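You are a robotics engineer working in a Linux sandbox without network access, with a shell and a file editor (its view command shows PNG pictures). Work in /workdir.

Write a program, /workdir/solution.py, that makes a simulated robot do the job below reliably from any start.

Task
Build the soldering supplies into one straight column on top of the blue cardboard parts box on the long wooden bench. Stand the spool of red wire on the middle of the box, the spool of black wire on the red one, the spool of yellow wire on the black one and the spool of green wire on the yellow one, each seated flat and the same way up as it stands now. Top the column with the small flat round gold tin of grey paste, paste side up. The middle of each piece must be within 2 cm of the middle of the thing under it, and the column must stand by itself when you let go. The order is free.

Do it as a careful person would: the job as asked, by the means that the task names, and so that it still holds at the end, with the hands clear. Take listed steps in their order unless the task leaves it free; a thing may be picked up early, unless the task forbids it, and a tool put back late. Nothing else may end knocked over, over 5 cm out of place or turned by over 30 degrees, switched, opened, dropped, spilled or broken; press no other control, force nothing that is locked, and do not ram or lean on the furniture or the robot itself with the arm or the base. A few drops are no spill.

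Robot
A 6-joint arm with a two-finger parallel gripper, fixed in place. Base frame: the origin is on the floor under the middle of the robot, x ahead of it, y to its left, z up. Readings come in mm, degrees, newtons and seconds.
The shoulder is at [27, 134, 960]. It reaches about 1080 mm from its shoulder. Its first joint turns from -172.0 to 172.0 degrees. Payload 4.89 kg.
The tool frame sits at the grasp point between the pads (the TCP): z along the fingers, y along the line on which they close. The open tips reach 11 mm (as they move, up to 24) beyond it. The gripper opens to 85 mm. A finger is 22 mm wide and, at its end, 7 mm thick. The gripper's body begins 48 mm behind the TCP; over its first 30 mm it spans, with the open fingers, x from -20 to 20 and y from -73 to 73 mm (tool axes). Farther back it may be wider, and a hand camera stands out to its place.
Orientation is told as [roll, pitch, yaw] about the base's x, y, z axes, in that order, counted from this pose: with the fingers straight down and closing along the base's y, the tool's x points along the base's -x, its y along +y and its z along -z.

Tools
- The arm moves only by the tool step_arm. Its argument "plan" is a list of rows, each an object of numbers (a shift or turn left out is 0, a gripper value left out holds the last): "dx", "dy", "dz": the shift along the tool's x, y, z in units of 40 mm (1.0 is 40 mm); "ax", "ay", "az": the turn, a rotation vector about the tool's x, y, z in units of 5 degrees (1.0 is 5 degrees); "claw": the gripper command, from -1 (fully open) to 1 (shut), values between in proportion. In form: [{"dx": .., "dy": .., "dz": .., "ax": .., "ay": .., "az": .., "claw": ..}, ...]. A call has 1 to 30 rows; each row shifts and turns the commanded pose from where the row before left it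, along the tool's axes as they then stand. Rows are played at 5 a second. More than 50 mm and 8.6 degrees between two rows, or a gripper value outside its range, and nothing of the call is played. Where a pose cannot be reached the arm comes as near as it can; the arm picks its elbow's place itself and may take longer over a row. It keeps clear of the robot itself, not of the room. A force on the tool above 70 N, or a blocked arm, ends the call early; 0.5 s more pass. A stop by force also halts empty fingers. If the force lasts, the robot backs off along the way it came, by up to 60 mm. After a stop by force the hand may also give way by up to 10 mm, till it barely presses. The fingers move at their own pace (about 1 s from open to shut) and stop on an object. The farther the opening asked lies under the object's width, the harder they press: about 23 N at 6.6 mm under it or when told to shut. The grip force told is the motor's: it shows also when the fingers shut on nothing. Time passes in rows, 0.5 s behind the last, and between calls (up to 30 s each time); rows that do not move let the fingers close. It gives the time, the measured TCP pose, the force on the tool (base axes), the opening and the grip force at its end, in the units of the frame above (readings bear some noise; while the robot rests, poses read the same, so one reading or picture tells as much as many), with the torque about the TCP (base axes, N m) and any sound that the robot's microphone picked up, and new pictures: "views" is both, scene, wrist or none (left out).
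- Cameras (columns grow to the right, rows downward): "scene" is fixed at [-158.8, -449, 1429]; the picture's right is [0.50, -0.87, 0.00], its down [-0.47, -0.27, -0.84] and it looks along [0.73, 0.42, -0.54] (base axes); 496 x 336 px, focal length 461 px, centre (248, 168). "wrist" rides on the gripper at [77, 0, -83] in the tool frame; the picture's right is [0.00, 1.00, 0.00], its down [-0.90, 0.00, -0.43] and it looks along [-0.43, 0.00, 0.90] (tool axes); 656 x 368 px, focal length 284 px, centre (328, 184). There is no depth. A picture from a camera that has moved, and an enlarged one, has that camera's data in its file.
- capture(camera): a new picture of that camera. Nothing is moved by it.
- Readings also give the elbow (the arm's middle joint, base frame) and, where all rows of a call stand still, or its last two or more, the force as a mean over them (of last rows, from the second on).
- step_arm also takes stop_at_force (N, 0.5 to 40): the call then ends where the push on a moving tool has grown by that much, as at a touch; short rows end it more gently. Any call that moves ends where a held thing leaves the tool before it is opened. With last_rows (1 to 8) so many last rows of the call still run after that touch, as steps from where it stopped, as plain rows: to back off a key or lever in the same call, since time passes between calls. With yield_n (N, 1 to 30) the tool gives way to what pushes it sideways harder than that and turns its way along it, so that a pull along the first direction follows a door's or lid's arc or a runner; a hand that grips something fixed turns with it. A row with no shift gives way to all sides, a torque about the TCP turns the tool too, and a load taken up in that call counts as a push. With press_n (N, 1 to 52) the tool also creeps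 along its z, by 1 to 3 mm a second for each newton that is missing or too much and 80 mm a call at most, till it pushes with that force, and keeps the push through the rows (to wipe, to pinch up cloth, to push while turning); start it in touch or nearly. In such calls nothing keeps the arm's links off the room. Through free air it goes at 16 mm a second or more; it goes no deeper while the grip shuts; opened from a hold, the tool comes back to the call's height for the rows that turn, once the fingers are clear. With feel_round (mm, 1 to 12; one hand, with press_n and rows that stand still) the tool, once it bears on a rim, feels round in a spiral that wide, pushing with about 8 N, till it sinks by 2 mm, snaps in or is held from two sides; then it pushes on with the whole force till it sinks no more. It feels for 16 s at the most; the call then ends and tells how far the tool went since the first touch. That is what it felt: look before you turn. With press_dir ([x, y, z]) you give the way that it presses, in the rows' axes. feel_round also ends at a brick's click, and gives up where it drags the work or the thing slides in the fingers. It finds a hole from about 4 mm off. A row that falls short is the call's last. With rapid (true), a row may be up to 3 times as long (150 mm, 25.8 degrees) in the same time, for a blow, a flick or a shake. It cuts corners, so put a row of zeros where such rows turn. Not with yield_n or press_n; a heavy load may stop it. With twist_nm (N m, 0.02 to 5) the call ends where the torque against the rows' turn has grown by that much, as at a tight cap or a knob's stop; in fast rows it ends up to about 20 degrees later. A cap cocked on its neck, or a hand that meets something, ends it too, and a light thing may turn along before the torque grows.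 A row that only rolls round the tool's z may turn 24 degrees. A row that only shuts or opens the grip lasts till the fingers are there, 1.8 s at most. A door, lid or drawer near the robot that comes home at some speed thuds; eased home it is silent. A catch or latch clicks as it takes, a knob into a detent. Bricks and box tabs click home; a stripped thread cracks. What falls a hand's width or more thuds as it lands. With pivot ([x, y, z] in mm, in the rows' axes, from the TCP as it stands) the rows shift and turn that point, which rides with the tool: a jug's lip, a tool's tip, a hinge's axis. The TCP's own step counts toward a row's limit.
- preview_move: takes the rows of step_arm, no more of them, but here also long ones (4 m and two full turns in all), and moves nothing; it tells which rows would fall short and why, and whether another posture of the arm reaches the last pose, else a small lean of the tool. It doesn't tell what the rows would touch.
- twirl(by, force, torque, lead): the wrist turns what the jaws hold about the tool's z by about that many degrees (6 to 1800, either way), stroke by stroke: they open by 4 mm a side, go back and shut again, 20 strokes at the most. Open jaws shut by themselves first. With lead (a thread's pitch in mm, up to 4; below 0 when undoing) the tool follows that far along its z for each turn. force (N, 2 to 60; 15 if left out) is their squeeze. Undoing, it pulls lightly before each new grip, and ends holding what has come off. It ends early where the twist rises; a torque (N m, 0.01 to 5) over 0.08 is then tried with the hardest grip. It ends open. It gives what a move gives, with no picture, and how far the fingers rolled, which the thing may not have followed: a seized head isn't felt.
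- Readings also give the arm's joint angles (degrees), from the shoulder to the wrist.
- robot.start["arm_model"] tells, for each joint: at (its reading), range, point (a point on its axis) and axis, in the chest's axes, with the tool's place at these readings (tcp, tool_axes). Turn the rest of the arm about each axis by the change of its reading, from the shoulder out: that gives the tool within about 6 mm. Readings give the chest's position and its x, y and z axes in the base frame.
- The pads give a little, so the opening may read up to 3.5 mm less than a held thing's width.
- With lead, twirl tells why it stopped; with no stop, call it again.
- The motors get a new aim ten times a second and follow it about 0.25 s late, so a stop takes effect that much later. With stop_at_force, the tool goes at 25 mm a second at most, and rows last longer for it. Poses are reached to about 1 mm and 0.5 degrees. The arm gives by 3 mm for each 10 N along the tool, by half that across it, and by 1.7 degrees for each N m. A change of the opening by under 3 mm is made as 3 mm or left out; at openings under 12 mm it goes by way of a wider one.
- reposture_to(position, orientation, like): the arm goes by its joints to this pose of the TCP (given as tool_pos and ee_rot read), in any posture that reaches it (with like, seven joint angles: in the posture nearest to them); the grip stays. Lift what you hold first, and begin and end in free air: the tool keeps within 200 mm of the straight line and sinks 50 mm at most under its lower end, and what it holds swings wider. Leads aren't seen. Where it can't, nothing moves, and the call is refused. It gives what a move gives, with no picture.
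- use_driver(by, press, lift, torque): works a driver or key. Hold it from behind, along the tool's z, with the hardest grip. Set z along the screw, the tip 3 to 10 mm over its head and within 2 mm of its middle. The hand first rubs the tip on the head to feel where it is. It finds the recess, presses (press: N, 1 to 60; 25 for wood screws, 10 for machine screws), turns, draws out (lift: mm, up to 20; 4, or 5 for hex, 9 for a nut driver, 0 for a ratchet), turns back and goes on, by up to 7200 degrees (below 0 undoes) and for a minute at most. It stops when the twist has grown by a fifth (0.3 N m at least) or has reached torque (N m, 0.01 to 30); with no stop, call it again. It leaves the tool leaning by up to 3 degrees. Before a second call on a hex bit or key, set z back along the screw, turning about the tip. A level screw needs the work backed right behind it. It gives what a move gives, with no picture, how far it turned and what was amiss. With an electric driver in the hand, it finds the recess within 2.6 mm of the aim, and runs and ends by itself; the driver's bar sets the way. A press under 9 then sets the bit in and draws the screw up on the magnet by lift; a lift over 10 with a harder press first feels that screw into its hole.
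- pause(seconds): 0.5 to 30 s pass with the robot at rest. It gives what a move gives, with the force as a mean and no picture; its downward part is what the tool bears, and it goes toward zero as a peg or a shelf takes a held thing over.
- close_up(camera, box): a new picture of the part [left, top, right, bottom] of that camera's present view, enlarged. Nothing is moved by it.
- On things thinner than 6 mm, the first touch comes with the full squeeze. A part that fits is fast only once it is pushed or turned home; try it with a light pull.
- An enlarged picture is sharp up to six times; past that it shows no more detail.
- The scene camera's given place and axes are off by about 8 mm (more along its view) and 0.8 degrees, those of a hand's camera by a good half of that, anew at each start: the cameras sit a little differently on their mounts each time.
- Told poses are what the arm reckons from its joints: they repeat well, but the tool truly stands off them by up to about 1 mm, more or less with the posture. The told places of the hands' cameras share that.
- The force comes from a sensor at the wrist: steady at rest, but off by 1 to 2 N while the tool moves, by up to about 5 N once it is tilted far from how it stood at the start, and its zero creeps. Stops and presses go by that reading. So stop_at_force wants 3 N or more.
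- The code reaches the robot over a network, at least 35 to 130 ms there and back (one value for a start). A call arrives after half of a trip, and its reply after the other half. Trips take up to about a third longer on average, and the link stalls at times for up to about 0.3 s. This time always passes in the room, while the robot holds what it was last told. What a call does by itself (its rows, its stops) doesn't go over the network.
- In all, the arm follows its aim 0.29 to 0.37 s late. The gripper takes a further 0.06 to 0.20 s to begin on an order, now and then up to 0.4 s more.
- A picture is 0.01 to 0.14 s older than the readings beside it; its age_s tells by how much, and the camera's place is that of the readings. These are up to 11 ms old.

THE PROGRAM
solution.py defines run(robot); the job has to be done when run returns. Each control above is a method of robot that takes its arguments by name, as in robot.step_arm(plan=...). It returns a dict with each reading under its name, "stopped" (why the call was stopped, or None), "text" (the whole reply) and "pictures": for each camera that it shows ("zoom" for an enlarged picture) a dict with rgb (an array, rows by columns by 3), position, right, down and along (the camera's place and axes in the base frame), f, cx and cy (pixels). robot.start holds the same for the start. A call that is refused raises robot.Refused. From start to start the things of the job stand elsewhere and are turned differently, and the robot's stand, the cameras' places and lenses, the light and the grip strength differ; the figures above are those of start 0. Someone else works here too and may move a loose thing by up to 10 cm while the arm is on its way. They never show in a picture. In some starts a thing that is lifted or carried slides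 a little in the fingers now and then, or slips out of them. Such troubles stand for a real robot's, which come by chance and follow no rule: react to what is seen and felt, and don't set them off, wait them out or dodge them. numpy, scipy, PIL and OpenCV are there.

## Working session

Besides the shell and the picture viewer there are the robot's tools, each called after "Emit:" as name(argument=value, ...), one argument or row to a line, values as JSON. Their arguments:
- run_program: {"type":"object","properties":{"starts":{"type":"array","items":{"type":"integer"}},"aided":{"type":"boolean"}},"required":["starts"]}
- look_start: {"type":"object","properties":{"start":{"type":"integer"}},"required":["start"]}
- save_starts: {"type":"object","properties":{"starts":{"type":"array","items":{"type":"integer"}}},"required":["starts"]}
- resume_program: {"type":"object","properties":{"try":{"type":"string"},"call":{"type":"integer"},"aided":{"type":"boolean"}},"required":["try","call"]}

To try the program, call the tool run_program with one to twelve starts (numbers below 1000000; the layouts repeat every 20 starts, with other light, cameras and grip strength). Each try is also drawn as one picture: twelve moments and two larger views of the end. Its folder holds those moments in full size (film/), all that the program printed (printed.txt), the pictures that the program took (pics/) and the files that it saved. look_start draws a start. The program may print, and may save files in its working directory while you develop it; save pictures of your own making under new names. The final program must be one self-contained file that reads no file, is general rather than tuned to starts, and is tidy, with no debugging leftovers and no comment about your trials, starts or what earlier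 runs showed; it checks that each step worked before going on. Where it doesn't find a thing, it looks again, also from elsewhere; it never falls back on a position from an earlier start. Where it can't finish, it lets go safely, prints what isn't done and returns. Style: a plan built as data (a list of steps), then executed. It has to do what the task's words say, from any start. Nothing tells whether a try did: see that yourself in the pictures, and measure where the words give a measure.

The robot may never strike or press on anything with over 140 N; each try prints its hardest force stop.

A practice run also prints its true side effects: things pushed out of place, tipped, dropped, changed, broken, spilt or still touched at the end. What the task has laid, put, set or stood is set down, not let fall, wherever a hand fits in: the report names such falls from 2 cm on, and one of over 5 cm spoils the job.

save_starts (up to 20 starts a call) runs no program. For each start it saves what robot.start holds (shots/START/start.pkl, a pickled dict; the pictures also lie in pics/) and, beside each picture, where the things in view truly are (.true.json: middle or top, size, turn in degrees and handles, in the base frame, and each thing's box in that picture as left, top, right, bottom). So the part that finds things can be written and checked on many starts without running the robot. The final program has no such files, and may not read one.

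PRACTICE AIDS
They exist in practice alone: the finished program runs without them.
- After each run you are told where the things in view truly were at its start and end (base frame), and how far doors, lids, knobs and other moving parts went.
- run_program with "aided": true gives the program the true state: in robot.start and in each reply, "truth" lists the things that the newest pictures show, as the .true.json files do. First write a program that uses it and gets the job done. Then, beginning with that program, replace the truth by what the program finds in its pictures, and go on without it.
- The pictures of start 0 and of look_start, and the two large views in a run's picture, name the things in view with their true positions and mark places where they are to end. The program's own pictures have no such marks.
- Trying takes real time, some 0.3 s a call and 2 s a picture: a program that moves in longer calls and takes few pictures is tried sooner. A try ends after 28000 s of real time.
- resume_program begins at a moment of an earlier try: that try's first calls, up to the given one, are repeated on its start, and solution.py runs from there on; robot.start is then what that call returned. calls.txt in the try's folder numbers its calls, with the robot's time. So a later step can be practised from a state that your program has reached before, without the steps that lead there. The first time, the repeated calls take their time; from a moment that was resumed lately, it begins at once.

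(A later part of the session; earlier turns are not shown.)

View /tmp/m0.png

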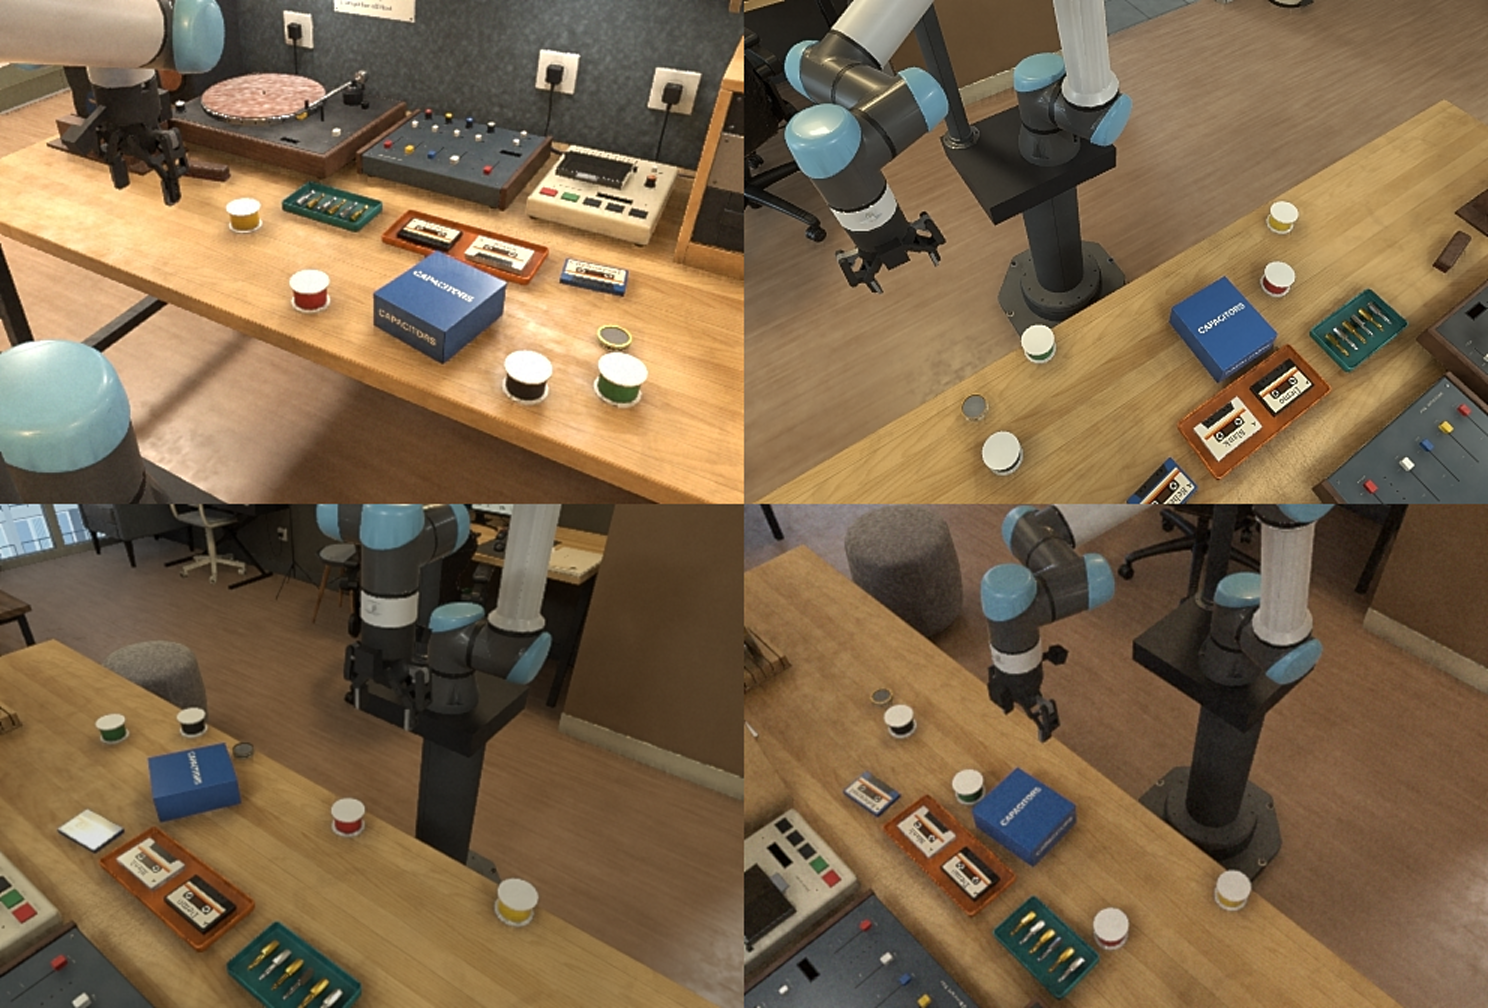

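View /tmp/m4.png

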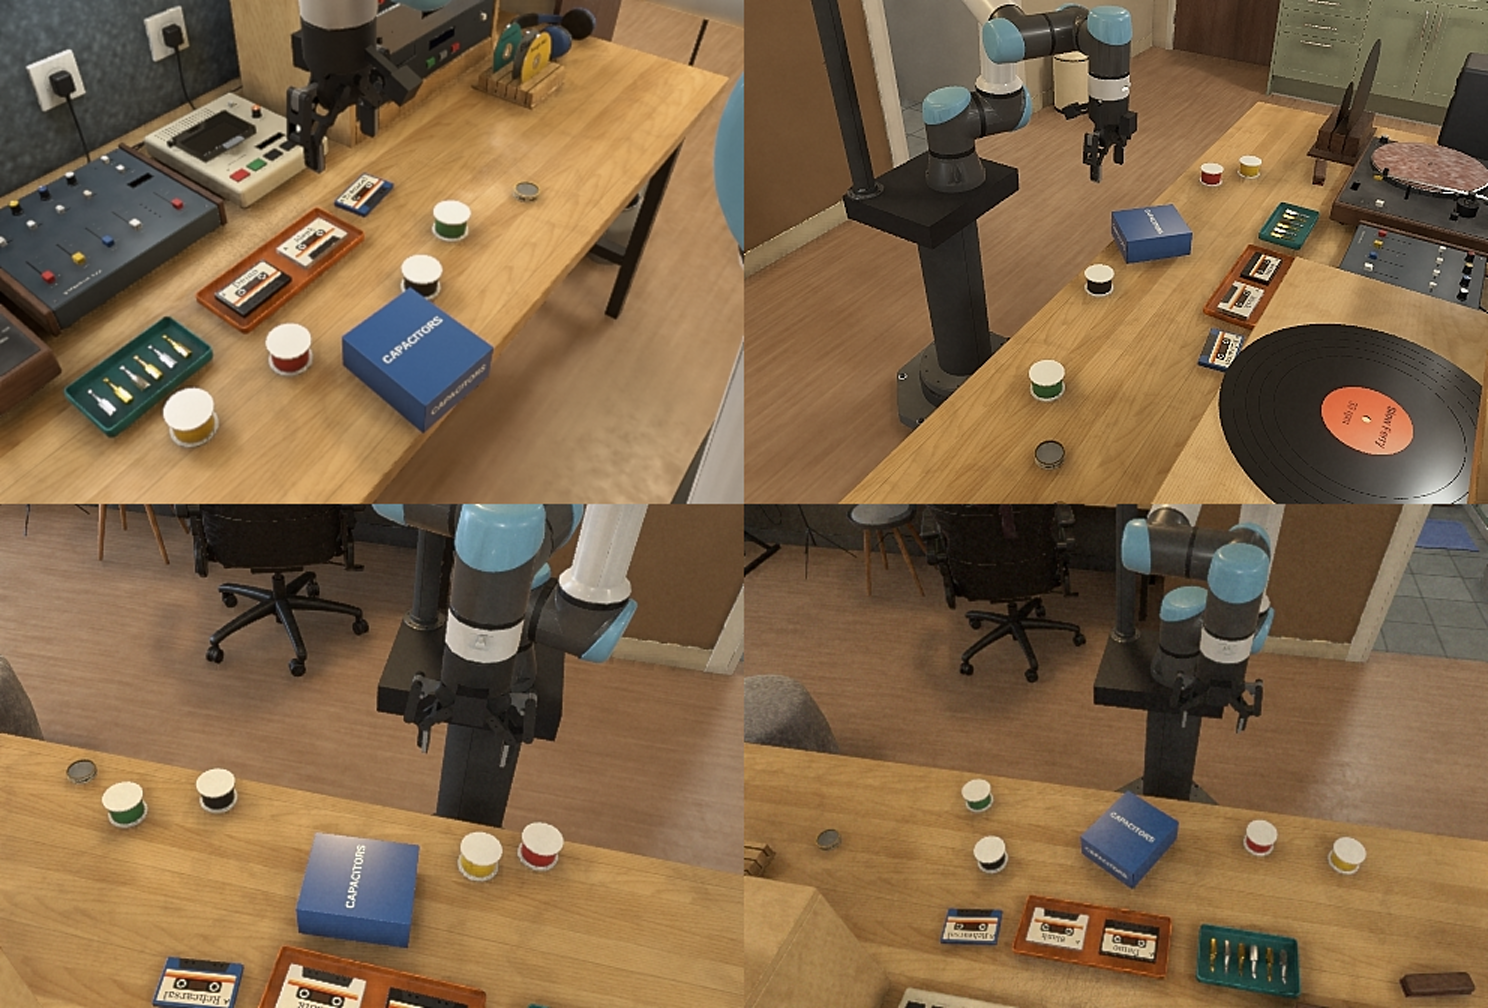

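View /tmp/m8.png

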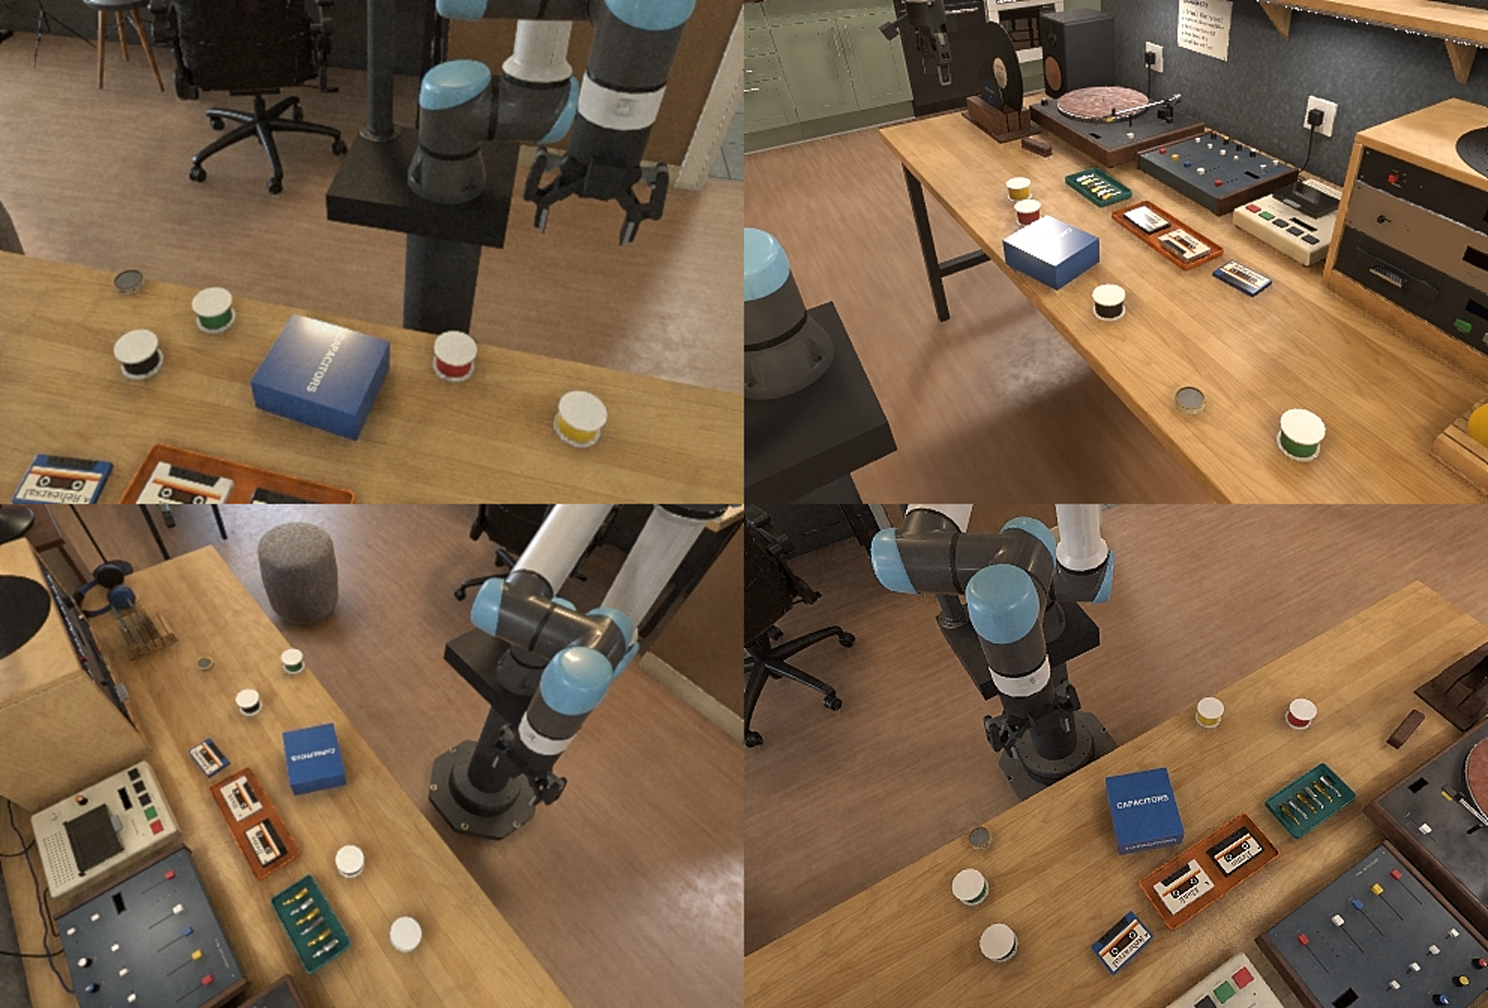

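View /tmp/m12.png

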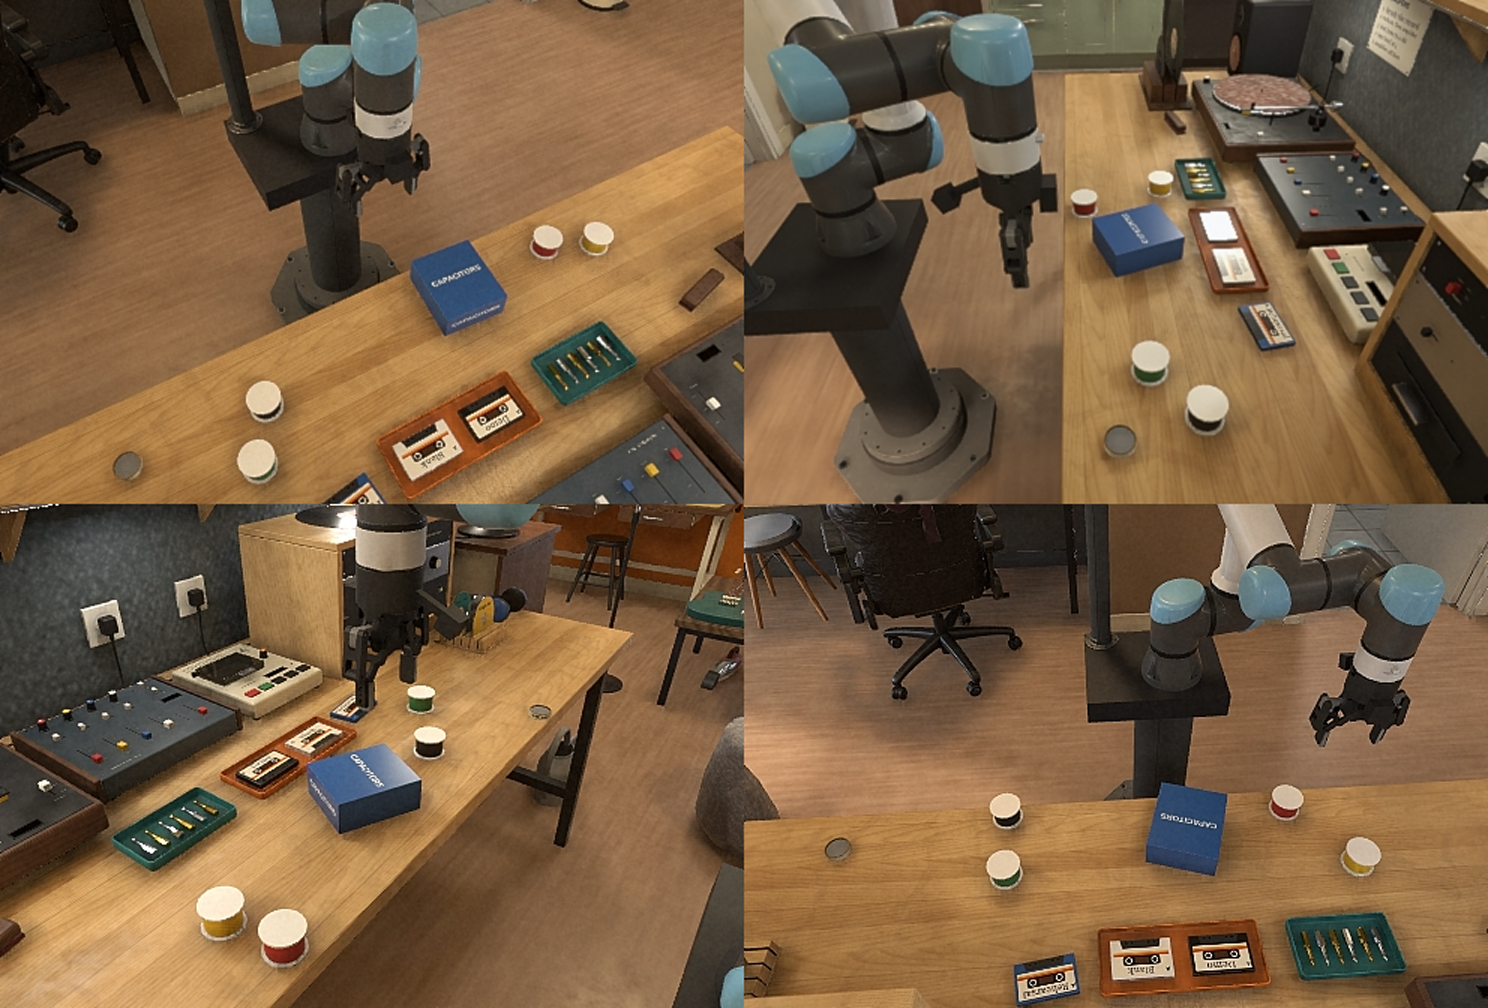

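View /tmp/m16.png

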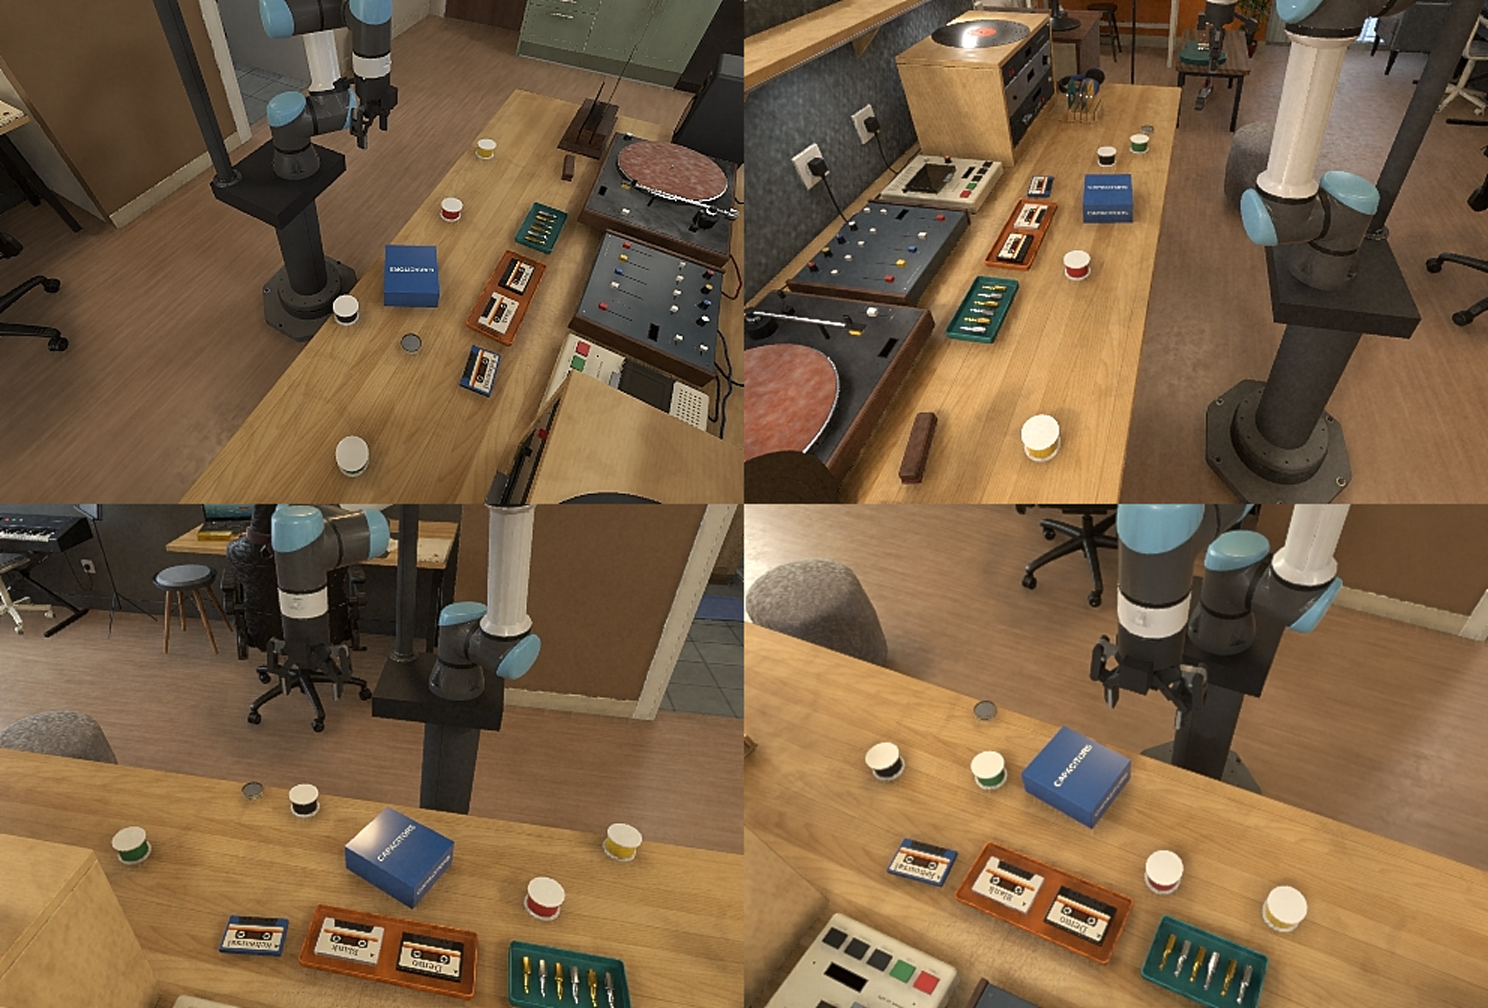

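```bash
mkdir -p /workdir/dev; cd /workdir; cat > dev/aided.py <<'EOF'
import numpy as np, pickle, json
from scipy.spatial.transform import Rotation as Rot
R0=np.diag([-1.,1,-1])
def rot(rpy): return Rot.from_euler('xyz',rpy,degrees=True).as_matrix()@R0
class A:
    def __init__(s,robot):
        s.r=robot; s.last=robot.start; s.truth={}; s.note(robot.start); s.log=[]
    def note(s,rep):
        if 'tool_pos' in rep: s.last=rep
        t=rep.get('truth')
        if t:
            if isinstance(t,dict): t=t.get('things',[])
            for o in t:
                if 'centre' in o: s.truth[o['name']]=o
    def go(s,p,rpy=(0,0,0),step=40,claw=None,tail=0,**kw):
        p0=np.array(s.last['tool_pos']);Ra=rot(s.last['ee_rot']);Rb=rot(rpy)
        rv=Rot.from_matrix(Ra.T@Rb).as_rotvec(degrees=True)
        d=np.array(p,float)-p0
        n=int(max(1,np.ceil(np.linalg.norm(d)/step),np.ceil(np.linalg.norm(rv)/7)))
        rows=[];R=Ra
        for i in range(n):
            l=R.T@d/n/40
            row=dict(dx=l[0],dy=l[1],dz=l[2],ax=rv[0]/n/5,ay=rv[1]/n/5,az=rv[2]/n/5)
            if claw is not None: row['claw']=claw
            rows.append({k:float(v) for k,v in row.items()}); R=R@Rot.from_rotvec(rv/n,degrees=True).as_matrix()
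        rows+= [dict(dx=0.)]*tail
        for k in range(0,len(rows),30):
            rep=s.r.step_arm(plan=rows[k:k+30],**kw); s.note(rep)
            if rep['stopped']: break
        print('go',np.round(p,1),rpy,'->',rep['time'],rep['tool_pos'],rep['ee_rot'],rep['wrist_force'],rep['grip_width'],rep['grasp_force'],rep['stopped'])
        return rep
    def grip(s,c):
        rep=s.r.step_arm(plan=[dict(claw=c),dict(dx=0.),dict(dx=0.)]); s.note(rep)
        print('grip',c,rep['time'],rep['tool_pos'],rep['wrist_force'],rep['grip_width'],rep['grasp_force'],rep['stopped'])
        return rep
    def pic(s,tag,cam='wrist'):
        rep=s.r.capture(camera=cam); s.note(rep)
        s.log.append(dict(tag=tag,pic=rep['pictures'][cam],truth=dict(s.truth),seen=rep.get('truth'),pos=s.last['tool_pos'],rpy=s.last['ee_rot'],width=s.last['grip_width']))
        return rep
def run(robot):
    a=A(robot)
    print(type(robot.start['truth']))
    try:
        for y in (300,-80,-450):
            a.go([540,y,1180]); rep=a.pic('survey')
        print(rep['text']); print(rep.keys())
        top=840
        for name,h in (('red wire spool',40),('black wire spool',40),('yellow wire spool',40),('green wire spool',40),('tin of solder paste',13)):
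            safe=max(top+70,930)
            c=np.array(a.truth[name]['centre'])
            cur=a.last['tool_pos']
            a.go([c[0],c[1],max(safe,cur[2])]); a.pic('high '+name)
            a.go([c[0],c[1],890]); a.pic('hover '+name)
            c=np.array(a.truth[name]['centre'])
            zg=805
            a.go([c[0],c[1],890]);a.go([c[0],c[1],zg],step=20); a.pic('around '+name)
            rep=a.grip(1.0); a.pic('grip '+name)
            if name.startswith('red'): print(rep['text']); robot.close_up(camera='scene',box=a.truth[name]['box'])
            a.go([c[0],c[1],safe],step=25,tail=3); a.pic('lift '+name)
            b=np.array(a.truth['capacitors box']['centre'])
            a.go([b[0]+50,b[1],safe+30],step=30,tail=3); a.pic('aim '+name)
            b=np.array(a.truth['capacitors box']['centre'])
            a.go([b[0],b[1],top+25+30],step=30,tail=3); a.pic('over '+name)
            a.go([b[0],b[1],top+25+6],step=10,tail=3)
            rep=a.go([b[0],b[1],top+25-6],step=1,stop_at_force=4)
            if name.startswith('red'): print(rep['text'])
            a.grip(-1.0)
            top+=h
            a.go([b[0],b[1],top+70],step=20); a.pic('placed '+name)
            print(a.truth[name])
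        a.go([b[0]-150,b[1],top+70]); a.pic('final')
        a.go([b[0]-200,b[1],top+20],(0,-25,0)); a.pic('final')
    finally:
        pickle.dump(a.log,open('log.pkl','wb'))
EOF
cp dev/aided.py solution.py
```

```text
(no output)
```

Emit:
run_program(
  starts=[0],
  aided=true,
)

```text
start 0: the program crashed; ended at 18 s after 15 calls; force stops 0; side effects: wire red is still touched; picture: runs/002_start0/film.png
truly, at the start (base frame, mm): red wire spool middle [523.0, 63.0, 800.0], turned 126.0 degrees; capacitors box middle [581.0, -128.0, 810.0], turned -102.0 degrees; black wire spool middle [507.0, -289.0, 800.0], turned 115.0 degrees; yellow wire spool middle [655.0, 298.0, 800.0], turned -68.0 degrees; green wire spool middle [563.0, -395.0, 800.0], turned 17.0 degrees; tin of solder paste middle [659.0, -366.0, 786.0], turned -47.0 degrees; gold jack adapter middle [782.0, 227.0, 790.0], turned -90.0 degrees; silver jack adapter middle [782.0, 201.0, 790.0], turned -90.0 degrees; silver jack adapter middle [782.0, 251.0, 790.0], turned -90.0 degrees; gold jack adapter middle [782.0, 179.0, 790.0], turned -90.0 degrees; silver jack adapter middle [782.0, 155.0, 790.0], turned -90.0 degrees
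truly, at the end (base frame, mm): red wire spool middle [523.0, 64.0, 800.0], turned 126.0 degrees; capacitors box middle [581.0, -128.0, 810.0], turned -102.0 degrees; black wire spool middle [507.0, -289.0, 800.0], turned 115.0 degrees; yellow wire spool middle [655.0, 298.0, 800.0], turned -68.0 degrees; green wire spool middle [563.0, -395.0, 800.0], turned 17.0 degrees; tin of solder paste middle [659.0, -366.0, 786.0], turned -47.0 degrees; demo cassette middle [780.0, -15.0, 789.0], turned -90.0 degrees; teal adapter tray middle [780.0, 190.0, 790.0], turned -90.0 degrees; orange tape tray middle [780.0, -80.0, 788.0], turned -90.0 degrees; blank cassette middle [780.0, -145.0, 789.0], turned -90.0 degrees
truly, parts that move: monitor amplifier power switch slides from 0 (shut) to 12 (open) mm: 0 at the start, 0 to 0 on the way, 0 at the end
<class 'list'>
go [ 540  300 1180] (0, 0, 0) -> 2.0 [539.6, 300.5, 1180.4] [0.0, 0.0, 0.0] [0.0, 0.2, -0.8] 85.2 0.0 None
go [ 540  -80 1180] (0, 0, 0) -> 4.9 [539.6, -80.8, 1179.9] [0.1, 0.0, 0.0] [-0.4, 0.4, 0.2] 85.2 0.2 None
go [ 540 -450 1180] (0, 0, 0) -> 7.6 [539.7, -449.3, 1180.2] [0.1, 0.0, 0.0] [-0.4, -0.1, 0.2] 85.2 0.0 None
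taken
dict_keys(['stopped', 'text', 'taken', 'truth', 'pictures'])
go [ 523.    63.  1180.2] (0, 0, 0) -> 11.0 [522.3, 64.0, 1179.2] [-0.1, 0.0, 0.0] [-0.4, 0.5, 0.3] 85.2 0.0 None
go [523.  63. 890.] (0, 0, 0) -> 13.3 [523.0, 61.6, 889.5] [-0.2, 0.1, 0.0] [0.2, 0.3, 0.3] 85.2 0.0 None
go [523.  63. 890.] (0, 0, 0) -> 14.2 [523.7, 63.2, 889.7] [-0.2, 0.0, 0.0] [0.0, 0.2, 0.0] 85.2 0.0 None
go [523.  63. 805.] (0, 0, 0) -> 15.9 [523.9, 63.2, 805.6] [0.1, -0.3, 0.0] [0.4, -0.2, -0.1] 85.2 0.0 None
grip 1.0 17.8 [523.5, 63.7, 805.9] [0.4, 0.5, 0.1] 59.2 23.4 None
time: 17.8
tool_pos: [523.5, 63.7, 805.9]
ee_rot: [0.3, -0.2, 0.0]
wrist_force: [0.4, 0.5, 0.1]
mean force: [0.35, 0.35, 0.23]
ft_torque: [-0.07, 0.04, 0.01]
grip_width: 59.2
grasp_force: 23.4
joint angles: [-9.0, 16.5, 0.0, 128.2, 144.8, 89.6, -9.0]
elbow: [179.9, -12.1, 1368.0]
joints allow a turn about the tool's z of: [180.0, -160.0]
chest position: [0.0, 0.1, 960.0]
chest axes: [[1.0, 0.0, 0.0], [0.0, 1.0, 0.0], [0.0, 0.0, 1.0]]
Traceback (most recent call last):
  File "solution.py", line 58, in run
    if name.startswith('red'): print(rep['text']); robot.close_up(camera='scene',box=a.truth[name]['box'])
                                                                                     ~~~~~~~~~~~~~^^^^^^^
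KeyError: 'box'
```

Emit:
run_program(
  starts=[0],
  aided=true,
)

```text
start 0: the program ran to its end; ended at 135 s after 110 calls; force stops 0; side effects: none; picture: runs/003_start0/film.png
truly, at the start (base frame, mm): red wire spool middle [523.0, 63.0, 800.0], turned 126.0 degrees; capacitors box middle [581.0, -128.0, 810.0], turned -102.0 degrees; black wire spool middle [507.0, -289.0, 800.0], turned 115.0 degrees; yellow wire spool middle [655.0, 298.0, 800.0], turned -68.0 degrees; green wire spool middle [563.0, -395.0, 800.0], turned 17.0 degrees; tin of solder paste middle [659.0, -366.0, 786.0], turned -47.0 degrees; gold jack adapter middle [782.0, 227.0, 790.0], turned -90.0 degrees; silver jack adapter middle [782.0, 201.0, 790.0], turned -90.0 degrees; silver jack adapter middle [782.0, 251.0, 790.0], turned -90.0 degrees; gold jack adapter middle [782.0, 179.0, 790.0], turned -90.0 degrees; silver jack adapter middle [782.0, 155.0, 790.0], turned -90.0 degrees
truly, at the end (base frame, mm): red wire spool middle [581.0, -128.0, 860.0], turned 126.0 degrees; capacitors box middle [581.0, -128.0, 810.0], turned -102.0 degrees; black wire spool middle [581.0, -128.0, 900.0], turned 115.0 degrees; yellow wire spool middle [580.0, -128.0, 940.0], turned -68.0 degrees; green wire spool middle [581.0, -128.0, 980.0], turned 17.0 degrees; tin of solder paste middle [581.0, -128.0, 1006.0], turned -47.0 degrees
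truly, parts that move: monitor amplifier power switch slides from 0 (shut) to 12 (open) mm: 0 at the start, 0 to 0 on the way, 0 at the end; tape recorder record key slides from 0 (shut) to 2 (open) mm: -0 at the start, -0 to -0 on the way, -0 at the end; tape recorder play key slides from 0 (shut) to 2 (open) mm: -0 at the start, -0 to -0 on the way, -0 at the end; tape recorder rewind key slides from 0 (shut) to 2 (open) mm: -0 at the start, -0 to -0 on the way, -0 at the end; tone arm turns from 0 (shut) to 44 (open) degrees: 0 at the start, 0 to 0 on the way, 0 at the end; master fader slides from 0 (shut) to 60 (open) mm: 0 at the start, 0 to 0 on the way, 0 at the end; tape recorder stop key slides from 0 (shut) to 2 (open) mm: -0 at the start, -0 to -0 on the way, -0 at the end; tape recorder forward key slides from 0 (shut) to 2 (open) mm: -0 at the start, -0 to -0 on the way, -0 at the end
 -128.  991.] (0, 0, 0) -> 101.3 [580.7, -128.4, 991.2] [-0.1, -0.2, 0.0] [0.4, 0.1, -0.1] 59.2 22.5 None
go [ 581. -128.  979.] (0, 0, 0) -> 103.9 [580.7, -128.1, 985.6] [-0.3, 0.2, 0.0] [0.1, 0.1, 1.5] 59.2 22.6 stopped in row 10: the force on the tool changed by as much as was asked; the commanded pose now lies on the row's line, as far along as the tool got
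grip -1.0 105.9 [580.7, -128.1, 985.6] [0.1, 0.3, 1.0] 85.2 0.0 None
go [ 581. -128. 1070.] (0, 0, 0) -> 107.6 [580.9, -128.3, 1070.3] [0.1, 0.3, 0.0] [0.1, 0.1, 0.2] 85.2 0.1 None
{'name': 'green wire spool', 'centre': [581.0, -128.0, 980.0], 'size': [60.0, 60.0, 40.0], 'yaw': 17.0, 'tilt': 0, 'foot_top_z': [960.0, 1000.0]}
go [ 659.  -366.  1070.3] (0, 0, 0) -> 109.7 [659.1, -366.9, 1069.8] [0.4, -0.1, 0.0] [0.2, -0.1, 0.4] 85.2 0.0 None
go [ 659. -366.  890.] (0, 0, 0) -> 111.4 [659.0, -366.4, 889.6] [0.0, -0.3, 0.0] [0.7, 0.0, 1.0] 85.2 0.1 None
go [ 659. -366.  890.] (0, 0, 0) -> 112.3 [658.9, -366.3, 889.6] [-0.3, 0.2, 0.0] [0.5, -0.1, 0.7] 85.2 0.0 None
go [ 659. -366.  805.] (0, 0, 0) -> 114.0 [659.2, -365.5, 805.3] [0.1, -0.2, 0.0] [0.1, 0.5, 0.9] 85.2 0.1 None
grip 1.0 116.1 [659.1, -365.5, 805.5] [-0.2, 0.4, 0.7] 46.0 22.5 None
go [ 659. -366. 1070.] (0, 0, 0) -> 119.6 [659.9, -366.5, 1069.3] [0.1, 0.4, 0.0] [0.0, -0.2, -0.2] 46.0 22.7 None
go [ 631. -128. 1100.] (0, 0, 0) -> 122.7 [631.9, -127.7, 1100.1] [0.2, -0.1, 0.0] [0.0, 0.1, -0.5] 46.0 23.0 None
go [ 581. -128. 1055.] (0, 0, 0) -> 124.6 [581.0, -127.5, 1054.8] [-0.4, 0.0, 0.0] [0.3, 0.5, -0.2] 46.0 22.6 None
go [ 581. -128. 1031.] (0, 0, 0) -> 126.6 [581.3, -127.7, 1030.9] [0.4, -0.1, 0.0] [0.7, 0.1, -0.6] 46.0 22.5 None
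go [ 581. -128. 1019.] (0, 0, 0) -> 128.9 [581.2, -128.3, 1025.2] [0.1, -0.1, 0.0] [-0.1, 0.4, 0.7] 46.0 22.9 stopped in row 9: the force on the tool changed by as much as was asked; the commanded pose now lies on the row's line, as far along as the tool got
grip -1.0 130.8 [581.2, -128.2, 1025.2] [0.0, 0.4, 0.7] 85.2 0.0 None
go [ 581. -128. 1083.] (0, 0, 0) -> 132.0 [580.6, -128.2, 1083.8] [-0.2, 0.2, 0.0] [0.0, 0.2, 0.2] 85.2 0.1 None
{'name': 'tin of solder paste', 'centre': [581.0, -128.0, 1006.0], 'size': [46.0, 46.0, 13.0], 'yaw': -47.0, 'tilt': 0, 'foot_top_z': [1000.0, 1013.0]}
go [ 431. -128. 1083.] (0, 0, 0) -> 133.5 [431.0, -126.2, 1081.9] [-0.1, -0.2, 0.0] [0.0, 0.5, 0.5] 85.2 0.1 None
go [ 381. -128. 1033.] (0, -25, 0) -> 135.1 [381.5, -128.0, 1033.7] [0.3, -25.1, -0.1] [0.9, 0.4, 1.9] 85.2 0.1 None
```

View /workdir/runs/003_start0/film.png

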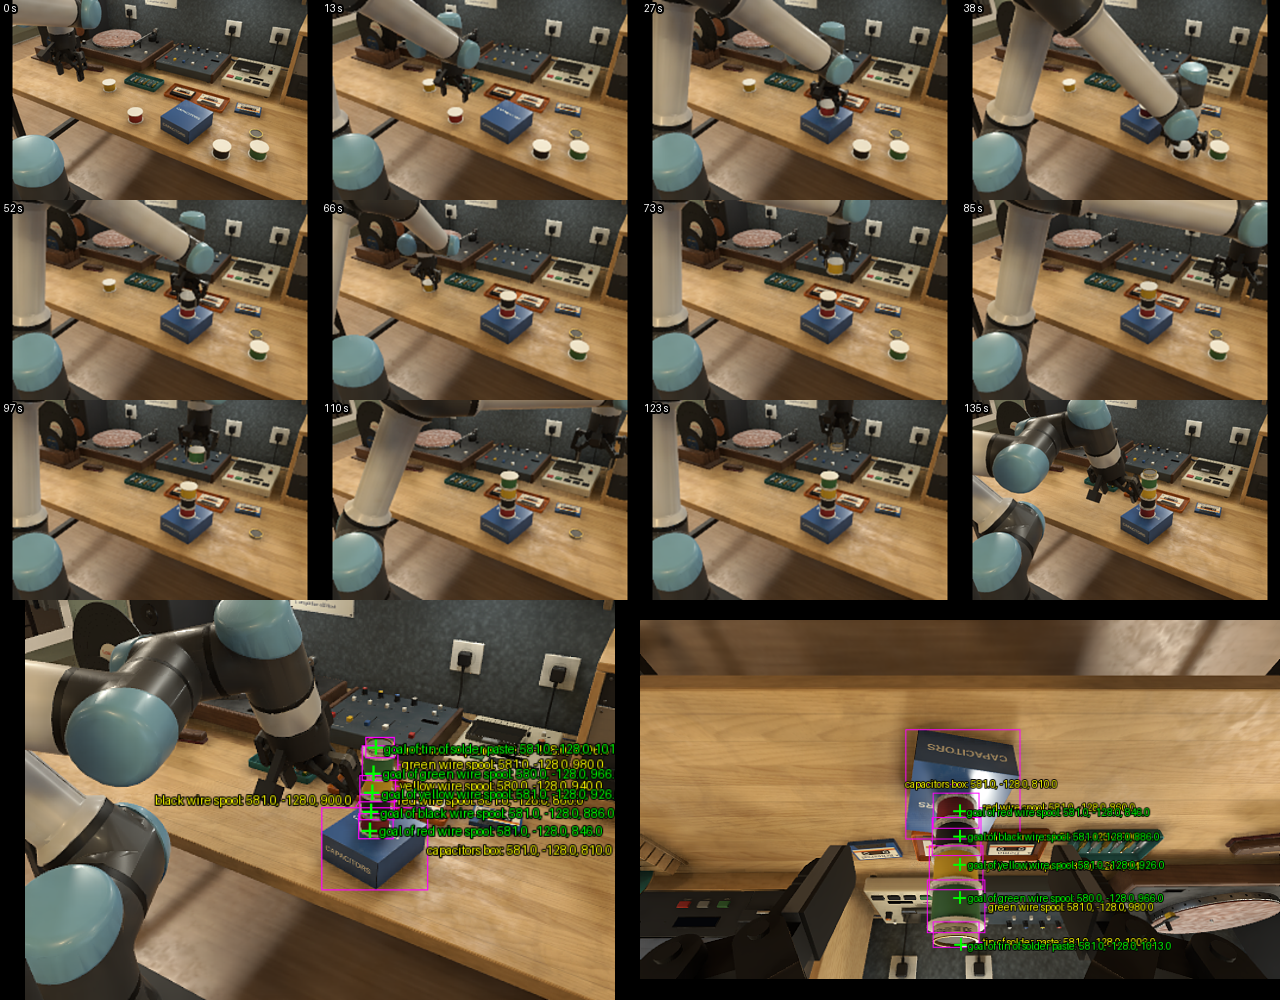

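```bash
cd /workdir; cat > dev/sheet.py <<'EOF'
import pickle,sys,cv2,numpy as np
def sheet(ims,tags,out,cols=3,scale=1.0):
    t=[]
    for im,tag in zip(ims,tags):
        im=np.ascontiguousarray(im[...,::-1]).copy()
        if scale!=1: im=cv2.resize(im,None,fx=scale,fy=scale,interpolation=cv2.INTER_AREA if scale<1 else cv2.INTER_CUBIC)
        cv2.putText(im,tag,(4,14),0,0.45,(0,255,255),1); t.append(im)
    while len(t)%cols: t.append(np.zeros_like(t[0]))
    cv2.imwrite(out,np.vstack([np.hstack(t[i:i+cols]) for i in range(0,len(t),cols)]))
if __name__=='__main__':
    L=pickle.load(open(sys.argv[1]+'/log.pkl','rb'))
    idx=[int(i) for i in sys.argv[2].split(',')]
    sheet([L[i]['pic']['rgb'] for i in idx],[f"{i} {L[i]['tag']}" for i in idx],'/tmp/sheet.png',cols=int(sys.argv[3]) if len(sys.argv)>3 else 3,scale=float(sys.argv[4]) if len(sys.argv)>4 else 1)
EOF
python3 dev/sheet.py runs/003_start0 0,1,2,4,5,6,8,9,10,36,38,40,42,43,44 3 0.9
```

```text
(no output)
```

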